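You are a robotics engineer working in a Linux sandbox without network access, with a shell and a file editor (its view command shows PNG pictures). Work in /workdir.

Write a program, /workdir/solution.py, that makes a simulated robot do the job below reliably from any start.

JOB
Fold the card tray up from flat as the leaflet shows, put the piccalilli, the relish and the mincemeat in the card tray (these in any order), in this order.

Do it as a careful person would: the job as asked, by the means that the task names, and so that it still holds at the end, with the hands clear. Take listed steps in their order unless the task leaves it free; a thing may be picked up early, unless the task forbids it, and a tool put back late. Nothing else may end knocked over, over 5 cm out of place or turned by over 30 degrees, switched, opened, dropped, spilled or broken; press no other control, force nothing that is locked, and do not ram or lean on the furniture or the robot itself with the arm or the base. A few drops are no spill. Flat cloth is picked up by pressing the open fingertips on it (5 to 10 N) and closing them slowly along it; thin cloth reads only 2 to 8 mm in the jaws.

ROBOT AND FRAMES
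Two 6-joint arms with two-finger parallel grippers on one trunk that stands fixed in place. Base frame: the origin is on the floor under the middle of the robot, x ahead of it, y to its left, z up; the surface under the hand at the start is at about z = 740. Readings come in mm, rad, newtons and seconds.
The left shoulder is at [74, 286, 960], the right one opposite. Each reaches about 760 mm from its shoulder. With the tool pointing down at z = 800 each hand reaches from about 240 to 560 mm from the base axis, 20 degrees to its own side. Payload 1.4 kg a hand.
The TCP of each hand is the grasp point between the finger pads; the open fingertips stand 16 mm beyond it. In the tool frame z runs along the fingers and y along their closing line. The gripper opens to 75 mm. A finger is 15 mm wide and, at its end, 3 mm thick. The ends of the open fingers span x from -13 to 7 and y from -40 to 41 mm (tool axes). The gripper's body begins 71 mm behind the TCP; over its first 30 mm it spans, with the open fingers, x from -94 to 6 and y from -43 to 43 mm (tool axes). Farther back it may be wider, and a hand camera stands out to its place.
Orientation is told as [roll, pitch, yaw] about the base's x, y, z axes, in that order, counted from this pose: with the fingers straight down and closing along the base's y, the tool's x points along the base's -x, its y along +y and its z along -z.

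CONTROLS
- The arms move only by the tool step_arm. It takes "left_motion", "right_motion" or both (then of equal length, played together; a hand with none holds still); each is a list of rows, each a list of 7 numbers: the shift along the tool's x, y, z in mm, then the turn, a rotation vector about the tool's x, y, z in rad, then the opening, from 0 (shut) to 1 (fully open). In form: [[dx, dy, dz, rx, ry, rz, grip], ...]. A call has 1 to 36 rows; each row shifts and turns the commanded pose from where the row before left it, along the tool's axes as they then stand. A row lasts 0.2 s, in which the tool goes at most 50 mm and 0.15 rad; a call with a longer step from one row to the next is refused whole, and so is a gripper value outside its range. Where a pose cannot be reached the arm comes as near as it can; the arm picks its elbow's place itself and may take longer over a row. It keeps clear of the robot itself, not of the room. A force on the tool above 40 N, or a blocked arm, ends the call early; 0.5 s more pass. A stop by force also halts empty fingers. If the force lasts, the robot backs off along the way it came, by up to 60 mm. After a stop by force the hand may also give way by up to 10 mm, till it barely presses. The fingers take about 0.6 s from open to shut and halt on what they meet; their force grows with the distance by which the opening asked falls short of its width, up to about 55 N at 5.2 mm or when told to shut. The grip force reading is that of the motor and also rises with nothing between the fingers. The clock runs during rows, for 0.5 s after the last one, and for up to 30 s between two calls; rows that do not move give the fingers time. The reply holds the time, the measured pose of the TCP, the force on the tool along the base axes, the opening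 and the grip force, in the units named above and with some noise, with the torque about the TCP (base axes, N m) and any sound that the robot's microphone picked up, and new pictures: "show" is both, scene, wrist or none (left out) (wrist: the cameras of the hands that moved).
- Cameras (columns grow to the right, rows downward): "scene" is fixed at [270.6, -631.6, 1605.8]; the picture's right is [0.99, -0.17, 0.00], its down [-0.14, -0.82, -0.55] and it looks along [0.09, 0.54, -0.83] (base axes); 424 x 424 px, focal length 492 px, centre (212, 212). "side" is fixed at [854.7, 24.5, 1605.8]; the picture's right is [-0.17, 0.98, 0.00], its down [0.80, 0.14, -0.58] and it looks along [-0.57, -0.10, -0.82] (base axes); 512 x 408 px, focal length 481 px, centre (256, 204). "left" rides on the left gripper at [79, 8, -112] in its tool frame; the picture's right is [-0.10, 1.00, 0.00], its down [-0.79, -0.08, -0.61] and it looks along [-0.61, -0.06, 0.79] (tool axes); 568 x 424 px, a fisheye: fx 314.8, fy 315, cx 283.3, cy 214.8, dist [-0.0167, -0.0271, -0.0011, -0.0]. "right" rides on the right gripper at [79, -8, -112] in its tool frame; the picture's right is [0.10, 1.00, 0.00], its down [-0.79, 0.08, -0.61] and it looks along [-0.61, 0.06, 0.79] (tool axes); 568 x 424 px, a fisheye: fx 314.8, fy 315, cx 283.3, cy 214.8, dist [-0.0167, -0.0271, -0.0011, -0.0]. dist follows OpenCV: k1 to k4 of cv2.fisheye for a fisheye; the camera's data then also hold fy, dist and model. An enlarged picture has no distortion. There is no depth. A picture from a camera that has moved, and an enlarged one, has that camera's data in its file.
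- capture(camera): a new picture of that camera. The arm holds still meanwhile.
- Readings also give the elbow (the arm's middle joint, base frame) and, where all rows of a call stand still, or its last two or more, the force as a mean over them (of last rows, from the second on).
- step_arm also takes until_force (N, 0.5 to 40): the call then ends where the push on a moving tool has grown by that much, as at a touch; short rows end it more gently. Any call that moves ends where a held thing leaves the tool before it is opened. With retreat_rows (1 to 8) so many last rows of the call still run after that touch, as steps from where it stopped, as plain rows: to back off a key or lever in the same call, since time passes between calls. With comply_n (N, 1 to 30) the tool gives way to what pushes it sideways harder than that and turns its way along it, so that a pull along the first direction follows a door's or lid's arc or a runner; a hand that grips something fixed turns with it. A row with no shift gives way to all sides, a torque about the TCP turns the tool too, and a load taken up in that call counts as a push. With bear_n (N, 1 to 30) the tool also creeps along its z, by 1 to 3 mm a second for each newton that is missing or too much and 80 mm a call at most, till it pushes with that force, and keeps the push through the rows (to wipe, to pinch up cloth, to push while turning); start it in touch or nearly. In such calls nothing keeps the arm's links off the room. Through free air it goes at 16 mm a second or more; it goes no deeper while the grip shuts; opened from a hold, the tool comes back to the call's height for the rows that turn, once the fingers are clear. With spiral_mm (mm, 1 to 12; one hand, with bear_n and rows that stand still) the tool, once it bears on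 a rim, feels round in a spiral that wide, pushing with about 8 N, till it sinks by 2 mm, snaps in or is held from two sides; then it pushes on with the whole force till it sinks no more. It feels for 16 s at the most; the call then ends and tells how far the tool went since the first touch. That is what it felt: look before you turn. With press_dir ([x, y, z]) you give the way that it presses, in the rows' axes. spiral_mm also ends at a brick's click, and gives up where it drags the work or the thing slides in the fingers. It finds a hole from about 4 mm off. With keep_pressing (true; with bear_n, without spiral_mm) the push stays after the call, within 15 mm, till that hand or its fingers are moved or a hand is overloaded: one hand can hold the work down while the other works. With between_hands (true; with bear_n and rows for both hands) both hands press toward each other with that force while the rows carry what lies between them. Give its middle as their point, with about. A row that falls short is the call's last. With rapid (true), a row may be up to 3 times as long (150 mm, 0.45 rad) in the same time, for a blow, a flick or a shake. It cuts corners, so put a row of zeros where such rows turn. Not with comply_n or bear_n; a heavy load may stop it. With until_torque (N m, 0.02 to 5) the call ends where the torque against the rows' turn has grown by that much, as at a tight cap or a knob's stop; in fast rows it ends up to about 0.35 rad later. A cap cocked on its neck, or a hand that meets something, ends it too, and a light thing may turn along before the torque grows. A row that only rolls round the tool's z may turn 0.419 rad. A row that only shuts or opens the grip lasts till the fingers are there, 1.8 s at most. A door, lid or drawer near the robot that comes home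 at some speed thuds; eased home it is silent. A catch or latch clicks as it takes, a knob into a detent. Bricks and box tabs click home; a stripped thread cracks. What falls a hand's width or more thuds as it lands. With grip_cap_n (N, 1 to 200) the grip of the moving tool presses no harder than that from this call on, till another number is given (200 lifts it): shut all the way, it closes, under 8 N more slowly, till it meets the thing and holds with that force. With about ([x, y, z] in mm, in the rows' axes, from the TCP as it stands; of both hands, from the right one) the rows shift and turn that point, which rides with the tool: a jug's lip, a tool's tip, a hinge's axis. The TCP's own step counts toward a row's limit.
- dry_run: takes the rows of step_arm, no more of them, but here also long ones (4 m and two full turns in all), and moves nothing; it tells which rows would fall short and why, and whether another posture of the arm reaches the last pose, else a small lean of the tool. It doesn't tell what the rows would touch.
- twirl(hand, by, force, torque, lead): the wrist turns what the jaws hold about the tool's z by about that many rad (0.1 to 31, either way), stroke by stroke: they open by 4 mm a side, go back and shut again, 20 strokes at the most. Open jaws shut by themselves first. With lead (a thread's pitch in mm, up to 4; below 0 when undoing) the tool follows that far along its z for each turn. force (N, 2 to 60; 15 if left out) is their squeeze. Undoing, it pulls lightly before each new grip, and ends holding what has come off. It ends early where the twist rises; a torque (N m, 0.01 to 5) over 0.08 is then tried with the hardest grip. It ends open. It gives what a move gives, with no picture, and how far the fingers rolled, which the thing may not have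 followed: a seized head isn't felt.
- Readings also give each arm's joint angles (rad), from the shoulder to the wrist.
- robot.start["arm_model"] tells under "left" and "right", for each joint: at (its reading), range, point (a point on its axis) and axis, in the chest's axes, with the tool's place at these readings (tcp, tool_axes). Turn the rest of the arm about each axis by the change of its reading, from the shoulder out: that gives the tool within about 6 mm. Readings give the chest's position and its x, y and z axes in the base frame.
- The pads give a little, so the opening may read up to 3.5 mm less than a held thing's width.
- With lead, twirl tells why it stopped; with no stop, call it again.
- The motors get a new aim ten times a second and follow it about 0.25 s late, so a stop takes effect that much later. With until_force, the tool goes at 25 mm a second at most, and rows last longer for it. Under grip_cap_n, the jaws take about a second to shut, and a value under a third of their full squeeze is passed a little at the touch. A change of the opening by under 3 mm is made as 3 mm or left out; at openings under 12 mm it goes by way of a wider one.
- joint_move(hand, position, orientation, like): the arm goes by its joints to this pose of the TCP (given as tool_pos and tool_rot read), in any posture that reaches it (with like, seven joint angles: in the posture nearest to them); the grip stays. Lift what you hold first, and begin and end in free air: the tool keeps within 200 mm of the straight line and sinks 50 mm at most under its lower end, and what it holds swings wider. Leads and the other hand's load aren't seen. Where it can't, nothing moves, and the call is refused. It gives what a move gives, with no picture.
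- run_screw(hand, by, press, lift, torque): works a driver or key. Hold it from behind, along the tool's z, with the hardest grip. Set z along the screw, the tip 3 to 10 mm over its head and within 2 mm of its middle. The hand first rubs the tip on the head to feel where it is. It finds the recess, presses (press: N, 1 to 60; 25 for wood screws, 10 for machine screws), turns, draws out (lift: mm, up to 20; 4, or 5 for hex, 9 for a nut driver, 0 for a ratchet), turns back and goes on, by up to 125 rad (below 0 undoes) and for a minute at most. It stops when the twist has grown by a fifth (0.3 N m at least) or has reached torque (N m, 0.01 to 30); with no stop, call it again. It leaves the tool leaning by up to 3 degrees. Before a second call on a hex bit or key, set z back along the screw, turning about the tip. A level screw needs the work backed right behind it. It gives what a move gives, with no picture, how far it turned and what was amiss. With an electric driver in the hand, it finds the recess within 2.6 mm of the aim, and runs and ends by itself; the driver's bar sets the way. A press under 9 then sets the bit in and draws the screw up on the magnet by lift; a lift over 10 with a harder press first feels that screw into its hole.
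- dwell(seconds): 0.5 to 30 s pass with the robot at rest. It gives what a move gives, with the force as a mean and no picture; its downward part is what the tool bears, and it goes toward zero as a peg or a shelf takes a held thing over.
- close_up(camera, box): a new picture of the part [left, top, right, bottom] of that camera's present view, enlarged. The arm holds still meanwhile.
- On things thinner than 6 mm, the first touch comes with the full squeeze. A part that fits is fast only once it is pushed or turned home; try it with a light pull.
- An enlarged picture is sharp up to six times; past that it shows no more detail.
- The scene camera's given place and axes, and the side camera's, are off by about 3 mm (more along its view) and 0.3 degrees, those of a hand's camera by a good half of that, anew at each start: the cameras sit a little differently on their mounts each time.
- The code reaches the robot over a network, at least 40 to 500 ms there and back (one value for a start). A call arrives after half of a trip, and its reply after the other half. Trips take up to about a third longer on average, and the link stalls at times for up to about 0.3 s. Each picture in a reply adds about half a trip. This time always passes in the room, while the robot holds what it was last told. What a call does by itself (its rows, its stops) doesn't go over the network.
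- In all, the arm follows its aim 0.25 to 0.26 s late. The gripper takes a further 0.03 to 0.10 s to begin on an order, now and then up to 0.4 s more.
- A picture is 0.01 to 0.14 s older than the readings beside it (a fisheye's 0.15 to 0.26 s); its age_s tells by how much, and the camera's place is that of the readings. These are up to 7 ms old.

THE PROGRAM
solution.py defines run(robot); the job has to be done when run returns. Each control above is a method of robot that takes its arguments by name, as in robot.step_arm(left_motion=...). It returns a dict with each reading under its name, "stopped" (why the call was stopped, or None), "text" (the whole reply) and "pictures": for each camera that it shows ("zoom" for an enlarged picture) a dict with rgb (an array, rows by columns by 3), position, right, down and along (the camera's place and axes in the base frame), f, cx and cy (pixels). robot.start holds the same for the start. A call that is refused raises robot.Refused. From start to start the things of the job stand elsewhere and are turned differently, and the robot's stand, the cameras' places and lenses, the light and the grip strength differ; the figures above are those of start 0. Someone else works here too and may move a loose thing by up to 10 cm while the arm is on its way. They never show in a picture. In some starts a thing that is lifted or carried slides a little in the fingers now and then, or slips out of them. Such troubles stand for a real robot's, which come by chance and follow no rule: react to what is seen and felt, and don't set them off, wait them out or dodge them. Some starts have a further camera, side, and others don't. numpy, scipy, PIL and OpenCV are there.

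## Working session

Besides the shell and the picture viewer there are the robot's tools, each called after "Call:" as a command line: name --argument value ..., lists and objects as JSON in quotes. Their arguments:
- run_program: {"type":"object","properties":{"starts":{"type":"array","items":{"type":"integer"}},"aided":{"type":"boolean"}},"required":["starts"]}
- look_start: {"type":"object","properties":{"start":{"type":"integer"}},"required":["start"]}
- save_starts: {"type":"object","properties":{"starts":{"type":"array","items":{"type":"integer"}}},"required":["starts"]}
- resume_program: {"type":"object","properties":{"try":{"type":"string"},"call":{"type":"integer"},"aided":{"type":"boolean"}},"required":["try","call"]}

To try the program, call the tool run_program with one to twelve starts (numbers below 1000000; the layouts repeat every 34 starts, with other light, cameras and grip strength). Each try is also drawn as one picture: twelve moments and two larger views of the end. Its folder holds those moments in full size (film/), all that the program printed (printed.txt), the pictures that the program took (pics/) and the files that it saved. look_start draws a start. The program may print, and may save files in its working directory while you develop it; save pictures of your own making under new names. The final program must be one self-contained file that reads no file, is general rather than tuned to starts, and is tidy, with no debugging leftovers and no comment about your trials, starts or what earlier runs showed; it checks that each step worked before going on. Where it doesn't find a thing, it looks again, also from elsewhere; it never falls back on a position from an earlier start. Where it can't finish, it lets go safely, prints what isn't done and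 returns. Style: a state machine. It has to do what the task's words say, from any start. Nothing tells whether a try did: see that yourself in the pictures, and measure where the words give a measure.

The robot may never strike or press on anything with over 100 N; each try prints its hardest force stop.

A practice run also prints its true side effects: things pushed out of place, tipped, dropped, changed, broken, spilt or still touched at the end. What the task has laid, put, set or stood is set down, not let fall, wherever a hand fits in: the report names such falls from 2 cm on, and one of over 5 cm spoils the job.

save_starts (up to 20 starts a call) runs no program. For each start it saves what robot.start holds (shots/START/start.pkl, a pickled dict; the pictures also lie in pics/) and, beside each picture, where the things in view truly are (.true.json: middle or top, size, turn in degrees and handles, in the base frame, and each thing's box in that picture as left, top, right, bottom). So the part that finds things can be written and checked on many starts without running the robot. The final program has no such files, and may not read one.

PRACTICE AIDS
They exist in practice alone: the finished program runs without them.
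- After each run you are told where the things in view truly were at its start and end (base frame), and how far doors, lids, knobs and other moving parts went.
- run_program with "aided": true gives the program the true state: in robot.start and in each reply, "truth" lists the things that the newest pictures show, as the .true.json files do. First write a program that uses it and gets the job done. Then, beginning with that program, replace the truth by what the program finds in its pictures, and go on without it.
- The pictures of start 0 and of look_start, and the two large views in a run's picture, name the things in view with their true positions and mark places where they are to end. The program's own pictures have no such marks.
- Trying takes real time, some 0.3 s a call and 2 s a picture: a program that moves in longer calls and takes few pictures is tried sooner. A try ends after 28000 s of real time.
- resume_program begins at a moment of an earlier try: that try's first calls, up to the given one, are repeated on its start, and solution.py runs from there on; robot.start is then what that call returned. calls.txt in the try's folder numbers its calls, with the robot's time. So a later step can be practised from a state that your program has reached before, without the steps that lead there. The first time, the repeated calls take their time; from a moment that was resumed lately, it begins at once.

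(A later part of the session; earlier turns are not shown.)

```bash
cd /workdir; cat src/70_moving.py src/90_job.py
```

```text
# ----------------------------------------------------------------- moving things
#
# These steps work in the base frame, with heights counted from the table.

GRASP_HEIGHT, HOVER = 46.0, 90.0
DRAG_HOVER = 100.0
OVER_RIM = WALL_HEIGHT + 20
LOW_CARRY = 14.0                # a jar travels this close to the table where nothing is in its way


def leaned(heading, lean):
    """Tool axes turned by `heading` about the vertical, the hand leaning toward its camera's side."""
    return rot_z(heading) @ rot_y(-lean) @ DOWN


def in_the_way(spots, blank, home):
    """Which spots for jars lie where the hands work, or where the blank passes on its way home."""
    spots = np.c_[np.atleast_2d(spots), np.full(len(np.atleast_2d(spots)), TABLE)]
    x, y, _ = home.from_base(spots).T
    blocking = (x < 180) & (abs(y) < 395)
    for part in np.linspace(0, 1, 6):
        x, y, _ = abs(blank.toward(home, part).from_base(spots)).T
        blocking |= (x < BLANK_WIDTH + 60) & (y < BLANK_LENGTH + 60)
    return blocking


class Mover:
    """Drags the blank and carries jars, clear of the room, the tray and the other jars."""

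    def __init__(self, arms, tray, other_jars):
        self.arms, self.room, self.tray = arms, arms.surroundings, tray
        arms.frame = Frame()
        card = tray.edges(vec(0, 0, 2 * TABLE))[0]
        self.posts = np.array([(x, y, 3, z) for x, y, z in card if z > TABLE + 8]
                              + [(*jar, JAR_RADIUS, TABLE + JAR_HEIGHT) for jar in other_jars]).reshape(-1, 4)

    def gaps(self, centres, radii):
        """Level and upright gaps between balls and the posts that stand for things on the table."""
        level = norm(centres[:, None, :2] - self.posts[None, :, :2]) - radii[:, None] - self.posts[:, 2]
        return level, (centres[:, 2] - radii)[:, None] - self.posts[:, 3]

    def clearance(self, sign, way):
        """The room that a hand has at a waypoint, to its limits and to everything round it."""
        aim = self.arms.resolve(way, self.arms.aim[sign])
        centres, radii = hand_balls(aim.position, aim.axes, aim.opening)
        return min(self.arms.room(sign, [way]), np.maximum(*self.gaps(centres, radii)).min(initial=np.inf))

    # ---- the blank

    def plan_drag(self, frames):
        """For each hand a point on the blank and tool axes that serve all along the frames, or None."""
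        points = [(x, y) for x in (-85, -40, 0, 40) for y in (40, 95, 145)]
        options = {}
        for sign in SIGNS:
            options[sign] = []
            for (x, y), heading, lean in itertools.product(points, (0, -45, -90), (0, 12)):
                point, axes = vec(x, sign * y, CARD), leaned(sign * heading, lean)
                ways = [Way(frame.to_base(point) - vec(0, 0, TABLE), axes, 0) for frame in frames]
                hovers = [replace(way, at=way.at + vec(0, 0, DRAG_HOVER)) for way in (ways[0], ways[-1])]
                room = min(self.room.support([way.at for way in ways]).min() - 10,
                           *(self.clearance(sign, way) for way in ways + hovers))
                if room > 10:
                    joints = [self.arms.commanded_joints(sign, self.arms.resolve(way, self.arms.aim[sign]))[0]
                              for way in ways]
                    merit = min(room, 25) - lean - abs(heading) / 15 - (abs(x + 20) + abs(y - 120)) / 10
                    options[sign].append((merit, point, axes, joints))
            options[sign].sort(key=lambda option: -option[0])
        pairs = itertools.product(*(options[sign][:30] for sign in SIGNS))
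        for pair in sorted(pairs, key=lambda pair: -pair[0][0] - pair[1][0]):
            (_, a, _, left), (_, b, _, right) = pair
            if norm(a - b) > 130 and min(map(gap_between_arms, left, right)) > 50:
                return {sign: option[1:3] for sign, option in zip(SIGNS, pair)}
        return None

    def drag(self, home):
        """Slide the blank toward `home` under two fingertips."""
        for part in (1, 0.6, 0.3):
            frames = [self.tray.frame.toward(home, part * k / 3) for k in range(4)]
            if plan := self.plan_drag(frames):
                break
        else:
            raise Trouble("the hands cannot both reach the blank")
        paths = {s: [frame.to_base(plan[s][0]) - vec(0, 0, TABLE) for frame in frames] for s in SIGNS}
        self.arms.move({s: [Way(paths[s][0] + vec(0, 0, DRAG_HOVER), plan[s][1], 0)] for s in SIGNS})
        landed = self.arms.land({s: Way(paths[s][0], plan[s][1], 0) for s in SIGNS})
        lead = {sign: vec(0, 0, landed[sign][2] - CARD) for sign in SIGNS}

        def pulled(sign, station, rows):
            way = (paths[sign][-1] - paths[sign][0])[:2]
            return Way(paths[sign][station] + lead[sign], rows=rows, force=(*(4.5 * way / max(norm(way), 1)), -10))

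        self.arms.move({s: [pulled(s, k, 5 if k else 3) for k in range(4)] + [wait()] for s in SIGNS})
        for _ in range(3):
            lags = {s: (paths[s][-1] - self.arms.where(s)) * vec(1, 1, 0) for s in SIGNS}
            if max(map(norm, lags.values())) < 3:
                break
            lead = {s: lead[s] + lags[s] * min(1, 12 / max(norm(lags[s]), 1)) for s in SIGNS}
            self.arms.move({s: [pulled(s, -1, 3), wait()] for s in SIGNS})
        ends = {s: vec(*self.arms.where(s)[:2], landed[s][2]) for s in SIGNS}
        self.arms.move({s: [Way(ends[s], rows=2, force=(0, 0, -10)), Way(rows=2), Way(ends[s] + vec(0, 0, DRAG_HOVER))]
                        for s in SIGNS})

    # ---- jars

    @staticmethod
    def at_jar(spot, heading, lean, lift=0.0, opening=None, rows=1):
        return Way((*spot, GRASP_HEIGHT + lift), leaned(heading, lean), opening, rows, np.zeros(3))

    def best_heading(self, sign, spot, lean):
        """The heading with the most room for a hand to take or leave a jar at `spot`, or None."""
        def merit(heading):
            room = min(self.clearance(sign, self.at_jar(spot, heading, lean, lift, FULL)) for lift in (0, HOVER))
            return min(room, 25) - abs(heading + 40 * sign) / 30 if room > 8 else -np.inf

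        best, heading = max((merit(sign * heading), sign * heading) for heading in range(-120, 61, 15))
        return heading if best > -np.inf else None

    def grips(self, jar, leans):
        """The ways to take a jar, as hand, heading and lean, the most upright first."""
        for lean, sign in itertools.product(leans, sorted(SIGNS, key=lambda s: -s * jar[1])):
            heading = self.best_heading(sign, jar, lean)
            if heading is not None:
                yield sign, heading, lean

    def route(self, grip, start, goal, goal_heading, last_lift=LOW_CARRY):
        """Waypoints that carry a jar along a straight line, rising only over what stands there."""
        _, heading, lean = grip
        parts = np.linspace(0, 1, int(max(norm(goal - start) / 25, abs(goal_heading - heading) / 6)) + 2)
        stations = [(start + (goal - start) * part, heading + (goal_heading - heading) * part) for part in parts]
        lifts = []
        for spot, turn in stations:
            centres, radii = hand_balls(vec(*spot, TABLE + GRASP_HEIGHT), leaned(turn, lean), 2 * JAR_RADIUS)
            level, upright = self.gaps(np.vstack([centres, (*spot, TABLE + JAR_RADIUS)]), np.r_[radii, JAR_RADIUS])
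            lifts.append(max(LOW_CARRY, 18 - upright[level < 22].min(initial=np.inf)))
        lifts[-1] = max(lifts[-1], last_lift)
        lifts = ndimage.maximum_filter1d(lifts, 3, mode="nearest")
        return [self.at_jar(spot, turn, lean, after, rows=3 if abs(after - before) > 5 else 1)
                for (spot, turn), before, after in zip(stations, np.r_[0, lifts], lifts)]

    def plan_parking(self, jar, home):
        """A grip, and the nearest free spot out of the way with the heading to leave the jar there."""
        spots = table_grid(np.arange(240, 620, 15), np.arange(-600, 601, 15), 0).reshape(-1, 3)
        free = (self.room.support(spots) > 55) & (self.room.clearance(spots) > 90)
        free &= self.gaps(spots, np.zeros(len(spots)))[0].min(1, initial=np.inf) > 70
        free &= norm(spots[:, :2] - jar) > 30
        for shift in ((0, 0), (15, 15), (15, -15), (-15, 15), (-15, -15)):
            free &= ~in_the_way(spots[:, :2] + shift, self.tray.frame, home)
        spots = sorted(spots[free, :2], key=lambda spot: norm(spot - jar))
        for grip in self.grips(jar, (0, 12, 24, 36, 48)):
            sign, _, lean = grip
            for spot in (spot for spot in spots if norm(spot - vec(60, 300 * sign)) < 490 and spot[1] * sign > 0):
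                there = self.best_heading(sign, spot, lean)
                if (there is not None and self.best_heading(sign, spot, 12) is not None
                        and self.arms.room(sign, self.route(grip, jar, spot, there)) > 0):
                    return grip, spot, there
        raise Trouble("there is no way to move a jar aside")

    def plan_loading(self, jar, slots):
        """A grip, and one of the slots along the tray with the heading to leave the jar there; or None."""
        frame = self.tray.frame
        for grip in self.grips(jar, (0, 12, 24)):
            sign, _, lean = grip
            slot = max(slots, key=lambda y: sign * y)
            spot, heading = frame.to_base((0, slot, 0))[:2], frame.yaw - 90 * sign
            ends = [self.at_jar(spot, heading, lean, lift) for lift in (0, HOVER)]
            if self.arms.room(sign, self.route(grip, jar, spot, heading, OVER_RIM) + ends) > 8:
                return grip, spot, heading
        return None

    def hover(self, jar, grip):
        """Bring the open hand over a jar; gives where the jar is seen from there, or None."""
        sign, heading, lean = grip
        self.arms.move({sign: [self.at_jar(jar, heading, lean, HOVER, FULL), wait(3)]})
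        xs, ys = (np.arange(c - 70, c + 70, 1.5) for c in jar)
        lids = [vec(x, y) for x, y, score in find_lids(self.arms.picture(sign), xs, ys) if score > 0.25]
        return min(lids, key=lambda lid: norm(lid - jar), default=None)

    def holds_jar(self, sign):
        return abs(self.arms.width(sign) - 2 * JAR_RADIUS) < 6 and self.arms.aim[sign].opening == 0

    def take(self, jar, grip):
        sign, heading, lean = grip
        self.arms.move({sign: [self.at_jar(jar, heading, lean, 45, rows=2), self.at_jar(jar, heading, lean, rows=4),
                               wait(1), wait(4, 40), wait(2, 0)]})
        if not self.holds_jar(sign):
            raise Trouble("the hand did not get the jar")

    def carry(self, grip, *route):
        self.arms.move({grip[0]: self.route(grip, *route) + [wait(1)]}, carrying=True)
        if not self.holds_jar(grip[0]):
            raise Trouble("the jar has slipped from the hand")

    def set_down(self, grip, spot, heading, floor=0.0):
        """Lower the jar till the hand stays behind its command, then open and rise."""
        arms, (sign, _, lean) = self.arms, grip
        for lift in floor + vec(26, 19, 12, 5, -2, -7):
            if lift < arms.where(sign)[2] - GRASP_HEIGHT:
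                arms.move({sign: [self.at_jar(spot, heading, lean, lift, rows=3), wait(1)]}, carrying=True)
                if arms.where(sign)[2] - GRASP_HEIGHT > lift + 3.5:
                    break
        rest = arms.where(sign)[2] - GRASP_HEIGHT
        arms.move({sign: [self.at_jar(spot, heading, lean, rest), wait(4, 68), wait(1),
                          self.at_jar(spot, heading, lean, HOVER, rows=5)]})

    def put_back(self, grip, spot):
        """Stand the held jar where it was taken from."""
        sign, heading, lean = grip
        here = self.arms.where(sign)
        self.arms.move({sign: [Way((*here[:2], GRASP_HEIGHT + HOVER), rows=4, tip=np.zeros(3)),
                               self.at_jar(spot, heading, lean, HOVER)]}, carrying=True)
        self.set_down(grip, spot, heading)
# --------------------------------------------------------------------------- job

JARS = 3
SLOT = 62.0                     # from the tray's middle to the outer jars
MAX_TRIES = 8                   # of one step

# Poses to look from: x, y (toward the hand's own side) and z of the fingertips, heading and lean.
SURVEY_POSES = ((330, 160, 200, 0, 8), (340, 400, 200, 0, 8), (400, 330, 190, -90, 0),
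                (400, 170, 170, -60, 0), (330, 200, 180, 30, 20))
SECOND_SURVEY_POSES = ((420, 250, 240, 0, 20), (380, 430, 200, 45, 10), (440, 300, 200, -70, 10),
                       (300, 300, 180, -100, 0), (400, 150, 160, 0, 0))
TRAY_POSES = ((-25, 140, 165, 0, 0), (0, 150, 180, -90, 0))
CALIBRATION_POSES = TRAY_POSES + ((-40, 150, 110, -120, 0), (10, 150, 110, -50, 25), (40, 160, 110, -20, -15),
                                  (40, 120, 120, 50, 0))


class Job:
    """The state machine.  Each state does its work and returns the next state with its arguments."""

    def __init__(self, robot):
        self.arms = Arms(robot)
        self.tray = self.home = None
        self.jars = []                          # x and y of each jar, in the base frame
        self.jars_in_doubt = False
        self.held = None                        # number and grip of the jar in a hand
        self.batches = []                       # sightings of the flat blank
        self.tuned = False
        self.just_moved = False                 # the last step brought the tray to its working place
        self.locked = set()                     # ends whose tabs are home
        self.tries = collections.Counter()

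    def run(self):
        state = (self.survey,)
        while state:
            try:
                state = state[0](*state[1:])
            except Trouble as trouble:
                print(f"{state[0].__name__}: {trouble}")
                state = (self.recover,) if self.allowed(self.recover, limit=20) else None
        self.report()

    def allowed(self, *step, limit=MAX_TRIES):
        """Count a try of a step; False once it has been tried too often."""
        self.tries[step] += 1
        return self.tries[step] <= limit

    # ---- looking

    def views_from(self, frame, poses):
        """Pictures of both hands from these poses, or from nearer the robot where there is no room."""
        def viewpoint(sign, x, y, z, heading, lean):
            ways = [Way((x - back, sign * y, z), leaned(sign * heading, lean), FULL) for back in range(0, 101, 20)]
            return self.arms.roomiest(ways, lambda way: {sign: [way]})

        self.arms.frame, views = frame, []
        for pose in poses:
            self.arms.move({sign: [viewpoint(sign, *pose), wait()] for sign in SIGNS})
            self.arms.make_exact()
            views += [self.arms.picture(sign) for sign in SIGNS]
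        return views

    def calibrate(self, views, frame, sightings):
        """Add views of the flat blank to the arms' calibration."""
        for _ in range(2):
            frame = calibrate(self.arms.calibration, self.batches + [(frame, sightings)])[-1]
            sightings = [seen for view in views if (seen := sight_blank(view, frame))]
        self.batches.append((frame, sightings))
        self.tray = self.tray.at(calibrate(self.arms.calibration, self.batches)[-1])
        self.arms.recalibrated()

    def see_jars(self, views):
        self.jars = find_jars(views, np.arange(170, 780, 1.5), np.arange(-620, 620, 1.5))[:JARS]

    def check_jars(self, views):
        """Measure the jars in the tray anew; doubt the rest if one shows in the way or is gone from the tray."""
        x, y = self.home.x, self.home.y
        seen = find_jars(views, np.arange(x - 200, x + 200, 1.5), np.arange(y - 420, y + 420, 1.5))
        missing = set(self.loaded())
        for jar in seen:
            number = next((k for k, known in enumerate(self.jars) if norm(jar - known) < 22), None)
            if number in missing:
                missing.remove(number)
                self.jars[number] = jar
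            elif number is None and in_the_way(jar, self.tray.frame, self.home)[0]:
                self.jars_in_doubt |= self.arms.surroundings.support(jar)[0] > 0
        self.jars_in_doubt |= bool(missing)

    def survey(self):
        """Find the blank, the jars and the free room on the table."""
        views = []
        for poses in (SURVEY_POSES, SECOND_SURVEY_POSES):
            views += self.views_from(Frame(), poses)
            frame, sightings = find_blank(views)
            if all(sum(seen.view.calibration.sign == s for seen in sightings) >= 2 for s in SIGNS):
                self.tray, self.batches = Tray.flat(frame), []
                self.calibrate(views, frame, sightings)
                self.see_jars(views)
                if len(self.jars) == JARS:
                    break
        if self.tray is None:
            return (self.survey,) if self.allowed(self.survey, limit=1) else None
        self.arms.surroundings = Room(views, self.tray.frame, self.jars)
        self.home = choose_home(self.arms)
        return (self.decide,)

    def seek_jars(self):
        """Look the whole table over for the jars."""
        views = []
        for poses in (SURVEY_POSES, SECOND_SURVEY_POSES):
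            views += self.views_from(Frame(), poses)
            self.see_jars(views)
            if len(self.jars) == JARS:
                break
        self.jars_in_doubt = False
        return (self.look,)

    def fixed_hinges(self):
        """The hinges that a locked end holds."""
        return [k for end in self.locked for k in CHAIN[end] + [EAR[end, 1], EAR[end, -1], *WALL.values()]]

    def look(self):
        """Measure the tray from above its working place, or from elsewhere if it is not seen well."""
        views = []
        over = replace(self.home, y=np.clip(self.tray.frame.y, -80, 110))
        for frame, poses in ((over, TRAY_POSES), (Frame(), SURVEY_POSES)):
            views += self.views_from(frame, poses)
            tray, share = fit_tray(views, self.tray, self.fixed_hinges())
            if share > 0.85 - 0.12 * (JARS if self.jars_in_doubt and self.locked else len(self.loaded())):
                self.tray = tray
                self.check_jars(views)
                return (self.decide,)
        raise Trouble("the tray is not seen as it should be")

    def tune(self):
        """Calibrate the arms where they will fold, and feel for the height of the fingertips."""
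        views = self.views_from(self.home, CALIBRATION_POSES)
        frame = fit_tray(views[:4], self.tray)[0].frame
        self.calibrate(views, frame, [seen for view in views if (seen := sight_blank(view, frame))])
        arms = self.arms
        arms.frame = self.tray.frame
        arms.move({s: [Way((-10, s * 140, 110), DOWN, 0)] for s in SIGNS})
        landed = arms.land({s: Way((-10, s * 140, CARD - 3), DOWN, 0) for s in SIGNS})
        arms.move({s: [Way(landed[s], rows=3, force=(0, 0, -18)), wait()] for s in SIGNS})
        errors = {s: CARD - arms.where(s)[2] for s in SIGNS}
        arms.move({s: [Way(rows=2), Way(landed[s] + vec(0, 0, 110)), above(s)] for s in SIGNS})
        for sign in SIGNS:
            arms.calibration[sign].tip_lift += errors[sign]
        arms.recalibrated()
        self.tuned = True
        return (self.decide,)

    # ---- deciding

    def place(self, number):
        """Where a jar stands in the tray's frame."""
        return self.tray.frame.from_base((*self.jars[number], TABLE))[:2]

    def loaded(self):
        """The numbers of the jars that stand in the tray."""
        inside = vec(HALF_WIDTH - 15, HALF_LENGTH - 20)
        return [k for k in range(len(self.jars)) if self.locked and (abs(self.place(k)) < inside).all()]

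    def loose(self):
        """The numbers of the jars that are not in the tray, the nearest to it first."""
        return sorted(set(range(len(self.jars))) - set(self.loaded()), key=lambda k: norm(self.place(k)))

    def is_astray(self, fold):
        """Whether the tray has to go to its working place before this step."""
        frame = self.tray.frame
        off = max(norm(frame.origin - self.home.origin) / 30, abs(frame.yaw - self.home.yaw) / 6)
        if self.just_moved or not 0.25 < off < 1:
            return off >= 1
        here, there = (room_for(self.arms, tray, [fold]) for tray in (self.tray, self.tray.at(self.home)))
        return here < min(ENOUGH_ROOM, there - 5)

    def next_fold(self):
        """The next step of folding with its arguments, or None.  Two tries at pressing a wall are enough."""
        needed = folds_needed(self.tray, self.home, [end for end in SIGNS if end not in self.locked])
        return next((fold for fold in needed if fold[0] is not press_wall or self.tries[(self.fold, *fold)] < 2), None)

    def next_step(self):
        if (self.jars_in_doubt or len(self.jars) < JARS) and self.tries[self.seek_jars,] < (8 if self.jars_in_doubt else 2):
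            return (self.seek_jars,)
        if len(self.locked) == 2:
            return (self.load, self.loose()[0]) if self.loose() else None
        for number in self.loose():
            if in_the_way(self.jars[number], self.tray.frame, self.home)[0]:
                return self.park, number
        fold = self.next_fold()
        if self.is_astray(fold):
            return (self.fold, shift_tray, self.home) if max(map(self.tray.wall, SIGNS)) > 55 else (self.drag,)
        return (self.fold, *fold) if self.tuned else (self.tune,)

    def decide(self):
        step = self.next_step()
        return step if step and self.allowed(*step) else (self.finish,)

    # ---- folding

    def drag(self):
        Mover(self.arms, self.tray, self.jars).drag(self.home)
        self.tray, self.just_moved = self.tray.at(self.home), True
        return (self.look,)

    def fold(self, step, *arguments):
        self.arms.frame, self.just_moved = self.tray.frame, step is shift_tray
        self.tray = step(self.arms, self.tray, *arguments)
        if step is press_end and self.arms.clicks * self.tries[(self.fold, step, *arguments)] >= TABS:
            self.locked.add(arguments[0])
            self.tray, self.arms.clicks = self.tray.but(self.fixed_hinges(), 89), 0
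        return (self.look,)

    # ---- jars

    def mover_for(self, number):
        return Mover(self.arms, self.tray, self.jars[:number] + self.jars[number + 1:])

    def pick_up(self, mover, number, grip):
        """Take a jar; False if it is not where it was.  The jars are in doubt till it stands again."""
        sign, self.jars_in_doubt = grip[0], True
        self.arms.frame = self.home
        self.arms.move({sign: [Way((0, sign * 220, 160))], -sign: [Way((0, -sign * 300, 180), across(-sign), FULL)]})
        self.arms.frame = Frame()
        seen = mover.hover(self.jars[number], grip)
        if seen is None or norm(seen - self.jars[number]) > 25:
            return False
        self.jars[number] = seen
        mover.take(seen, grip)
        self.held = number, grip
        return True

    def put_down(self, mover, spot, heading, floor=0.0):
        number, grip = self.held
        mover.set_down(grip, spot, heading, floor)
        self.jars[number], self.held, self.jars_in_doubt = spot, None, False

    def park(self, number):
        """Stand a jar aside, where a hand can later take it from straight above."""
        mover = self.mover_for(number)
        grip, spot, heading = mover.plan_parking(self.jars[number], self.home)
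        if not self.pick_up(mover, number, grip):
            return (self.decide,)
        mover.carry(grip, self.jars[number], spot, heading)
        self.put_down(mover, spot, heading)
        return (self.decide,) if any(in_the_way(self.jars, self.tray.frame, self.home)) else (self.look,)

    def free_slots(self):
        """Where along the tray a further jar fits."""
        taken = np.array([self.place(number)[1] for number in self.loaded()])

        def gap(y):
            return abs(y - taken).min(initial=np.inf) - 2 * JAR_RADIUS

        return [y for y in (-SLOT, 0, SLOT) if gap(y) > 6] or [max(np.arange(-SLOT - 6, SLOT + 7), key=gap)]

    def load(self, number):
        mover, frame = self.mover_for(number), self.tray.frame
        plan = mover.plan_loading(self.jars[number], self.free_slots())
        if plan is None:
            return self.park, number
        grip, spot, heading = plan
        if not self.pick_up(mover, number, grip):
            return (self.decide,)
        mover.carry(grip, self.jars[number], spot, heading, OVER_RIM)
        now = fit_tray([self.arms.picture(-grip[0])], self.tray, self.fixed_hinges())[0].frame
        if norm(now.origin - frame.origin) > 18:
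            raise Trouble("the tray has been moved")
        self.put_down(mover, spot, heading, CARD)
        return (self.look,)

    # ---- ending

    def let_go(self):
        """Stop pushing, open the hands a little and draw them back and up, one after the other."""
        arms = self.arms
        arms.frame = Frame()
        for sign in SIGNS:
            arms.attempt({sign: [Way(rows=2), wait(3, min(FULL, arms.width(sign) + 22))]})
        for sign in sorted(SIGNS, key=lambda s: -arms.where(s)[2]):
            here, axes = arms.where(sign), arms.aim[sign].axes
            if here[2] < 130:
                backs = [here - reach * axes[:, 2] for reach in (55, 25, 0)]
                any(arms.attempt({sign: [Way(back, rows=3), Way((*back[:2], top))]})
                    for top in (140, 90) for back in backs)

    def recover(self):
        if self.held:
            (number, grip), self.held = self.held, None
            mover = self.mover_for(number)
            if mover.holds_jar(grip[0]):
                mover.put_back(grip, self.jars[number])
        self.let_go()
        return (self.look if self.home else self.survey,)

    def finish(self):
        self.arms.frame = self.home
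        self.arms.attempt({s: [Way((0, s * 260, 200), opening=FULL)] for s in SIGNS})
        return None

    def report(self):
        undone = []
        if self.tray is None:
            undone.append("the blank was not found")
        elif len(self.locked) < 2:
            undone.append("the tray is not folded and locked")
        if len(self.loaded()) < JARS:
            undone.append(f"{JARS - len(self.loaded())} of the jars are not in the tray")
        print("Not done: " + "; ".join(undone) if undone else "Done: the tray is folded and holds the three jars.")


def run(robot):
    Job(robot).run()
```

```bash
cd /workdir; cat src/60_folding.py; cat tmp/hv.py
```

```text
# ----------------------------------------------------------------------- folding
#
# Each step begins and ends with both hands above the tray, and `arms.frame` is the
# tray's frame.  The hand on an end's side works on that end while the other holds
# the tray down.  Card springs back, so every crease is bent well beyond its place.
# A step returns the tray as it should then be.

CARRIER, PINCHER = 1, -1        # one hand tips the blank up by a flap, the other takes a long wall
ASIDE = Way((0, CARRIER * 260, 170), DOWN)
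ENOUGH_ROOM = 6.0


def above(sign, axes=DOWN, opening=None):
    return Way((0, sign * 220, 140), axes, opening)


def along_flap(end, angle, twist=0):
    """Tool axes with the fingers in the plane of a panel that rises outward at `angle`."""
    return rot_x(end * (angle - 90)) @ rot_y(twist) @ DOWN


def pad(side, opening, x=0):
    """The tool point at the end of one finger."""
    return vec(x, side * opening / 2, 16)


def at_end(end, y, z, axes, opening, rows=3, tip=None, push=None):
    """A waypoint on the tray's middle line; `y` and the first part of `push` count outward."""
    return Way((0, end * y, z), axes, opening, rows, tip, push and (0, end * push[0], push[1]))


def on_flap(end, angle, opening=0, rows=3, depth=28, outer=0, push=None):
    """The fingertips `depth` down the flap, which stands at `angle` on an outer wall at `outer`."""
    y, z = (vec(HALF_LENGTH, CARD / 2) + (OUTER + TOP / 2) * cos_sin(outer)
            + (INNER + TOP / 2 - depth) * cos_sin(angle))
    return at_end(end, y, z, along_flap(end, angle), opening, rows, push=push)


def check_pinch(arms, sign, what):
    if not 0.8 < arms.width(sign) < 8:
        raise Trouble(f"the pinch missed the {what}")


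class Hold:
    """Shut fingertips that press on the card and keep the tray in place."""

    def __init__(self, arms, sign, at, axes, force):
        self.sign, self.force = sign, force
        arms.move({sign: [Way((*at, 110), axes, 0)]})
        self.spot = arms.land({sign: Way((*at, CARD), axes, 0)})[sign]
        arms.move({sign: [self.brace(0, 2)]})

    def brace(self, push, rows=3):
        """A waypoint that also pushes toward the other hand."""
        return Way(self.spot, rows=rows, force=(0, -self.sign * push, -self.force))

    def release(self):
        return [Way(self.spot, rows=2), Way(self.spot + vec(0, 0, 110)), above(self.sign)]


def pry_flap(arms, tray, end):
    """Lift the flap at an end off the table, by the friction of a pad that pushes on its edge."""
    opening, push = 42, 12

    def work(y, z, tilt, force=None, rows=3):
        return at_end(end, y, z, rot_x(end * tilt) @ DOWN, opening, rows, pad(end, opening, 1), force)

    def hold(outward, down, rows):
        return Way(spot, rows=rows, force=(0, end * outward, -down))

    def arc(angle, rows):
        (c, s), radius = cos_sin(angle), np.interp(angle, (15, 50), (50, 47))
        inward, upward = np.interp(angle, (25, 60), (push, 7)), np.interp(angle, (0, 15, 60), (1, 1.5, 2))
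        return work(edge - radius + radius * c, table + radius * s, np.interp(angle, (0, 20, 70), (-6, 8, 0)),
                    (-inward * c - upward * s, upward * c - inward * s), rows)

    arms.move({end: [at_end(end, 200, 110, DOWN, opening)], -end: [at_end(end, -95, 110, DOWN, 0)]})
    landed = arms.land({end: work(BLANK_LENGTH + 7, 0, -6), -end: at_end(end, -95, CARD, DOWN, 0)})
    spot, (_, y, table) = landed[-end], landed[end]
    arms.move({end: [work(end * y, table, -6, (0, -6), 2), work(BLANK_LENGTH, table, -6, (-push, -6), 5), wait()],
               -end: [hold(0, 20, 2), hold(0.8 * push, 22, 5), wait()]})
    edge = end * arms.where(end)[1]
    if edge < BLANK_LENGTH - 12:
        raise Trouble("the fingertip missed the flap's edge")
    arms.move({end: [arc(a, 3) for a in (7, 15, 25, 35, 45)] + [arc(a, 2) for a in (60, 75, 88)] + [wait()],
               -end: [wait(6), hold(5, 20, 9), hold(2, 20, 6)]})
    arms.move({end: [work(edge - 19, 42, 0), work(edge + 8, 42, 0), work(edge, 110, 0), above(end)],
               -end: [hold(0, 18, 3), wait(3), Way(spot, rows=2), Way(spot + vec(0, 0, 60)), above(-end)]})
    return tray.but(CHAIN[end], (0, 0, 34))


def crease_flap(arms, tray, end):
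    """Scoop a slightly raised flap into the jaws and bend it, so that it stays up as a handle."""
    def scoop(y, z, opening):
        return at_end(end, y, z, along_flap(end, 50), opening, tip=pad(end, opening))

    arms.move({end: [scoop(235, 60, 70), scoop(232, 9, 70), scoop(196, 8, 70), scoop(192, 10, 30),
                     on_flap(end, 50), wait()], -end: [above(-end)]})
    check_pinch(arms, end, "flap")
    arms.move({end: [on_flap(end, a) for a in (70, 90, 112)] + [wait()] + [on_flap(end, a) for a in (90, 62)]
               + [on_flap(end, 62, 36), wait(1), on_flap(end, 62, 36, depth=-30), above(end)]})
    return tray.but(CHAIN[end], (0, 0, 54))


def on_wall(side, angle, hinge=None, opening=0, rows=3, depth=26, below=0, y=-15, **push):
    """The pincher's tips `depth` down a long wall that leaves its hinge (x, z) at `angle`."""
    (x, z), (c, s), out = hinge or (side * HALF_WIDTH, CARD / 2), cos_sin(angle), WALL_HEIGHT - depth
    at = (x + side * (out * c + below * s), y + PINCHER * (out - 18.5) * tan(20), z + out * s - below * c)
    return Way(at, rot_y(side * (90 - angle)) @ rot_x(-20 * PINCHER) @ across(PINCHER), opening, rows, **push)


def raise_wall(arms, tray, side, home):
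    """Tip the blank up by a flap, pinch a long wall in the air, lay the blank down at `home` and bend the wall in."""
    roll, twist, angle = (-52, 0, 78) if side > 0 else (26, -30, 48)
    pivot = vec(-side * (BLANK_WIDTH if tray.wall(-side) < 30 else HALF_WIDTH + 0.5), 0, 0)

    def rolled(point, part):
        return pivot + rot_y(roll * part) @ (point - pivot)

    def handle(depth=28, opening=0, part=0.0, rows=3):
        at = vec(*on_flap(CARRIER, 60, depth=depth).at) + vec((28 - depth) * tan(twist), 0, 0)
        return Way(rolled(at, part) + vec(0, 0, 2 * (part > 0)),
                   rot_y(roll * part) @ along_flap(CARRIER, 60, twist), opening, rows)

    def hinge(part):
        return tuple(rolled(vec(side * HALF_WIDTH, 0, CARD / 2), part)[::2])

    def let_go_of_handle(part):
        return [handle(opening=36, part=part), wait(1), handle(-12, 36, part), ASIDE]

    arms.move({CARRIER: [handle(-30, 36), handle(0, 36), handle(28, 36), handle(rows=4), wait()],
               PINCHER: [above(PINCHER, across(PINCHER), 70)]})
    check_pinch(arms, CARRIER, "flap")
    below = 30 * cos_sin(angle - abs(roll) - tray.wall(side))[1]
    near = on_wall(side, angle, hinge(1), 70, depth=-35, below=below)
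    arms.move({CARRIER: [handle(part=k / 4) for k in (1, 2, 3, 4)] + [wait(1)]})
    arms.move({PINCHER: [near, on_wall(side, angle, hinge(1), 70, below=below),
                         on_wall(side, angle, hinge(1), rows=6), wait()]})
    if not 0.8 < arms.width(PINCHER) < 8:
        arms.move({PINCHER: [wait(3, 70), near, above(PINCHER, across(PINCHER))]})
        arms.move({CARRIER: [handle(part=k / 4) for k in (3, 2, 1, 0)] + let_go_of_handle(0)})
        raise Trouble("the pinch missed the long wall")
    arms.move({CARRIER: let_go_of_handle(1)})
    arms.frame = home
    down = [on_wall(side, angle + (95 - angle) * k / 4, hinge(1 - k / 4), torque=(0, -side * 50 * k, 0))
            for k in (1, 2, 3, 4)]
    over = [on_wall(side, a, rows=4, force=(0, 0, -4), torque=(0, -side * 220, 0)) for a in (115, 134)]
    arms.move({PINCHER: down + over + [wait(), on_wall(side, 110), on_wall(side, 80), wait(3, 30),
                                       on_wall(side, 80, opening=30, depth=-40), above(PINCHER, across(PINCHER))]})
    return tray.at(home).but(WALL[side], 66)


def press_wall(arms, tray, side):
    """With one fingertip on the tray's floor, close the other over a long wall and hold it bent in."""
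    def anchored(y, slant, opening, lean, rows=3, push=None, x=0, z=0):
        axes = rot_y(-side * lean) @ rot_x(-PINCHER * slant) @ across(PINCHER)
        return Way((side * x, y, floor + 4 * cos_sin(lean)[1] + z), axes, opening, rows,
                   pad(-side * PINCHER, opening, 7), push and (-side * push[0], 0, -push[1]))

    def way(*args, **kwargs):
        return anchored(*stance, *args, **kwargs)

    floor, (c, s), (lean_c, lean_s) = CARD, cos_sin(180 - 150), cos_sin(35)
    shut = (CARD / 2 - 1.5 * CARD * c + HALF_WIDTH * s) / (lean_s * c + lean_c * s)
    stance = arms.roomiest(((-15, 10), (-15, 14), (-40, 14), (-40, 18), (-15, 18), (-15, 22), (-40, 22)),
                           lambda option: {PINCHER: [anchored(*option, shut, 35, push=(1, 19))]})
    arms.move({CARRIER: [ASIDE],
               PINCHER: [way(FULL, 3, x=22, z=110), way(FULL, 3, x=22, z=40), way(FULL, 3, x=14, z=16),
                         way(FULL, 3, 2, z=9), way(FULL, 4, z=-9), wait(1)]})
    arms.move({PINCHER: [way(FULL, 6, 2, (0, 16)), way(71, 20, 3, (0, 17)), way(61, 30, 3, (1, 17)),
                         way(46, 35, 4, (1, 17)), wait()]})
    floor += arms.where(PINCHER)[2] - way(46, 35).at[2]
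    arms.move({PINCHER: [way(shut, 35, 6, (1, 19)), wait(4)]})
    arms.dwell(12)
    arms.move({PINCHER: [way(46, 35, 3, (0, 17)), way(62, 28, 3, (0, 17)), way(FULL, 12, 3, (0, 17)),
                         way(FULL, 8, 2, z=4), way(FULL, 5, 2, x=8, z=14), way(FULL, 5, x=14, z=100),
                         above(PINCHER, across(PINCHER))]})
    return tray.but(WALL[side], 83)


def fold_ear(arms, tray, end, side):
    """Pinch an ear from above and turn it in about its hinge."""
    def axis(wall):
        return vec(side * cos_sin(wall)[0], 0, cos_sin(wall)[1])

    def ray(angle, wall):
        return vec(0, end, 0) * cos_sin(angle)[0] + axis(wall + 90) * cos_sin(angle)[1]

    def on_ear(lean, angle, opening=0, rows=2, up=0, turn=None, push=0):
        x, z, wall = side * ray(angle if turn is None else turn, lean), -axis(lean), tray.wall(side)
        at = vec(side * HALF_WIDTH, end * WALL_END, CARD / 2) + 36 * ray(angle, wall) + 24 * axis(wall) - up * z
        return Way(at, np.c_[x, np.cross(z, x), z], opening, rows, force=tuple(push * ray(angle + 90, wall)))

    start = min(tray.ear(end, side), 70) - 3
    first, top = max(28, start), 156 if side > 0 else 168
    lean = arms.roomiest((86, 89, 92, 95, 98, 101), lambda a: {
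        end: [on_ear(a, angle, up=up) for angle in (first, 85, top) for up in (0, 60)]}, enough=6)
    arms.move({end: [above(end, DOWN, 46)]})
    hold = Hold(arms, -end, (-10, -end * 143), DOWN, 14)
    arms.move({end: [on_ear(lean, start, 46, 3, 60, first), on_ear(lean, start, 46, 3, 0, first),
                     on_ear(lean, first, rows=5), wait()]})
    check_pinch(arms, end, "ear")
    arms.move({end: [on_ear(lean, a, push=1.5) for a in np.linspace(first, top, 9)[1:]] + [wait(12)]})
    arms.move({end: [on_ear(lean, a) for a in (140, 120, 100, 88)] + [wait(3, 24), wait(1), on_ear(lean, 88, 24, 3, 60)]})
    arms.move({end: [above(end)], -end: hold.release()})
    return tray.but(EAR[end, side], 86)


def hold_floor(arms, end):
    """The hand that does not work on this end presses on the tray's floor, leaning away."""
    return Hold(arms, -end, (-10, -end * 44), rot_x(25 * end) @ DOWN, 17)


def lift_end(arms, tray, end):
    """Stand an outer end wall up by its flap; it springs about half way back."""
    def pinching(outer, angle, opening=0, rows=3, depth=30, pull=0):
        c, s = cos_sin(outer)
        return on_flap(end, angle, opening, rows, depth, outer, (-pull * s, pull * c))

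    arms.move({end: [above(end, DOWN, 36)]})
    hold = hold_floor(arms, end)
    arms.move({end: [pinching(0, 60, 36, depth=-30), pinching(0, 60, 36), pinching(0, 60, rows=4), wait()]})
    check_pinch(arms, end, "flap")
    lifting = [pinching(*angles, pull=3.5) for angles in ((10, 70), (25, 85), (45, 95), (65, 100), (82, 102))]
    arms.move({end: lifting + [wait(4)], -end: [hold.brace(0, 9), hold.brace(2.5, 6)]})
    arms.move({end: [pinching(60, 100), pinching(42, 95), wait(3, 30), wait(1), pinching(42, 95, 30, depth=-25)],
               -end: [hold.brace(0)]})
    arms.move({end: [above(end)], -end: hold.release()})
    return tray.but(CHAIN[end], (38, 2, 53))


def roll_end(arms, tray, end):
    """Roll an end's flap in over the ears and press it down till its tabs click into their slots.

    One finger pushes the flap up and over while the other backs the outer wall.  The
    first then keeps the flap against the ears, and the hand turns the second onto the top.
    """
    x, wall, wide = -20, HALF_LENGTH + 3.7, 66

    def backing(y, z, lean, opening, inward=0, down=0):
        return Way((x, end * y, z), along_flap(end, 90 - lean), opening, 3, pad(end, opening),
                   (0, -end * inward, -down))

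    def hooking(yaw, rise, opening=wide, z=23, down=0, outward=5, y=105.4, rows=3):
        axes, hook = rot_z(-end * yaw) @ along_flap(end, 90 + rise), pad(-end, opening, 7)
        torque = np.cross(axes @ (pad(end, opening, 1) - hook), (0, 0, -down))
        return Way((x, end * y, z), axes, opening, rows, hook, (0, end * outward, -down), tuple(torque))

    def slowly(ways, rows=2):
        return [step for way in ways for step in (way, wait(rows))]

    arms.move({end: [above(end, DOWN, 47)]})
    hold = hold_floor(arms, end)
    arms.move({end: [backing(215, 95, 45, 47), backing(215, 34, 45, 47), backing(175, 34, 45, 47, 2),
                     backing(142, 34, 45, 47, 3), backing(124, 34, 42, 47, 3, 1), backing(wall, 35, 35, 44, 2.5, 2),
                     wait(1), backing(wall, 36, 18, 38, 2.5, 3), backing(wall, 36, 0, 31, 2.5, 3), wait(1)],
               -end: [wait(12), hold.brace(2, 6)]})
    arms.move({end: slowly([backing(wall, z, 0, opening, 2, 6)
                            for z, opening in ((30, 25), (25, 20), (22, 15), (22, 12))], 1)})
    arms.move({end: [hooking(0, 0, 12), wait(1)], -end: [hold.brace(-4)]})
    arms.move({end: slowly([hooking(0, 2, 40, rows=4), hooking(40, 5, rows=6), hooking(55, 17), hooking(65, 28),
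                            hooking(72, 33)])})
    arms.clicks = 0
    for (outward, hardest), part in itertools.product(((5, 22), (7, 24), (8, 26)), (0, 0.45, 0.72, 1)):
        eased = [] if part else [hooking(82, 33, outward=outward)]
        arms.move({end: slowly(eased + [hooking(82, 25, z=21, down=part * hardest, outward=outward)], 3)})
        if arms.clicks >= TABS:
            break
    arms.move({end: [hooking(82, 25, outward=0)] + [hooking(82, 25, z=z, outward=0, y=95, rows=2) for z in (30, 110)],
               -end: [hold.brace(0)]})
    arms.move({end: [above(end)], -end: hold.release()})
    return tray.but(CHAIN[end], (90, 82, 97) if arms.clicks else (52, 35, 75))


def press_end(arms, tray, end):
    """Press on the middle of a rolled end's top, and harder while a tab has not clicked."""
    def on_top(z, down=0):
        return [at_end(end, HALF_LENGTH - 6, z, across(end), 0, tip=pad(1, 0, 1), push=(0, -down)), wait()]

    top = OUTER + CARD
    arms.move({end: on_top(110) + on_top(top + 7) + on_top(top - 3), -end: [above(-end)]})
    for force in (10, 17, 23, 27, 31):
        if force < 25 or arms.clicks < TABS:
            arms.move({end: on_top(top, force)})
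    arms.move({end: on_top(top + 40) + [above(end)]})
    return tray.but(CHAIN[end], (90, 87, 92))


def shift_tray(arms, tray, home):
    """Slide a tray back to `home` by a long wall that stands."""
    side = max(SIGNS, key=lambda s: tray.wall(s) - 15 * s)
    angle = tray.wall(side) + 5
    arms.frame = home
    arms.move({CARRIER: [ASIDE], PINCHER: [above(PINCHER, across(PINCHER), 40)]})
    arms.frame = tray.frame
    arms.move({PINCHER: [on_wall(side, angle, opening=40, depth=-50), on_wall(side, angle, opening=40),
                         on_wall(side, angle, rows=4), wait()]})
    check_pinch(arms, PINCHER, "long wall")
    arms.frame = home
    arms.move({PINCHER: [on_wall(side, angle, rows=10, depth=24), on_wall(side, angle), wait(3, 30),
                         on_wall(side, angle, opening=30, depth=-50), above(PINCHER, across(PINCHER))]})
    return tray.at(home)


def folds_needed(tray, home, ends=SIGNS):
    """The steps that a tray still needs, in their order, where `ends` are not yet locked."""
    for end in ends:
        if tray.outer(end) < 20 and tray.flap(end) < 15:
            yield pry_flap, end
        if tray.outer(end) < 20 and tray.flap(end) < 45:
            yield crease_flap, end
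    for side in (-1, 1):
        if tray.wall(side) < 50:
            yield raise_wall, side, home
        if tray.wall(side) < 77 and all(tray.ear(end, side) < 30 for end in SIGNS):
            yield press_wall, side
    for end, side in itertools.product(ends, SIGNS):
        if tray.outer(end) < 20 and tray.ear(end, side) < 60:
            yield fold_ear, end, side
    for end in ends:
        if tray.outer(end) < 20:
            yield lift_end, end
        if tray.outer(end) < 75:
            yield roll_end, end
        yield press_end, end


def room_for(arms, tray, steps):
    """The least room in these steps: that of the arms, and that of the tray to the table's edge."""
    rehearsal = Rehearsal(arms, tray.frame)
    pressed = [(x, end * y, 0) for x, y in ((-25, HALF_LENGTH), (0, 230)) for end in SIGNS]
    rehearsal.least = arms.surroundings.support(tray.frame.to_base(pressed)).min() - 20
    for step, *arguments in steps:
        tray = step(rehearsal, tray, *arguments)
    return rehearsal.least


def choose_home(arms):
    """Where to fold: as near the arms' best place as the table's edge and what stands behind allow."""
    def detour(frame):
        return abs(frame.x - 392) + 0.3 * abs(frame.y + 10) + 4 * abs(frame.yaw + 11)

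    frames = itertools.starmap(Frame, itertools.product(range(344, 417, 12), (-80, -45, -10, 25), (-14, -11, -8)))
    best, lowest = None, np.inf
    for frame in sorted(frames, key=detour):
        if detour(frame) < lowest:
            blank = Tray.flat(frame)
            cost = detour(frame) + 5 * max(0, ENOUGH_ROOM - room_for(arms, blank, folds_needed(blank, frame)))
            if cost < lowest:
                best, lowest = frame, cost
    return best


exec(open('/workdir/tmp/ev.py').read().split("if __name__")[0])
ims=[]
for f in sys.argv[1:]:
    raw,jar,grip,txt=pickle.load(open(f,'rb')); p,q,s,vals,lift=raw[0]; p=dict(p); p['rgb']=cv2.imdecode(p['rgb'],1); v=View(p,q,Calibration(s,vals,lift))
    xs,ys=(np.arange(c-70,c+70,1.5) for c in jar); print(jar,grip,np.array(find_lids(v,xs,ys)).round(2).tolist())
    im=p['rgb'].copy(); b=im.copy(); b[v.hidden]=(0,0,255); b[v.card]=(255,0,255)
    P=v.project(np.array([[*(jar+17*cos_sin(a)),TABLE+71] for a in range(0,360,20)])); cv2.polylines(b,[P.round().astype(np.int32)],True,(255,0,0)); ims.append(np.hstack([im,b]))
cv2.imwrite('/workdir/tmp/a.png',np.vstack(ims)[...,::-1])
```

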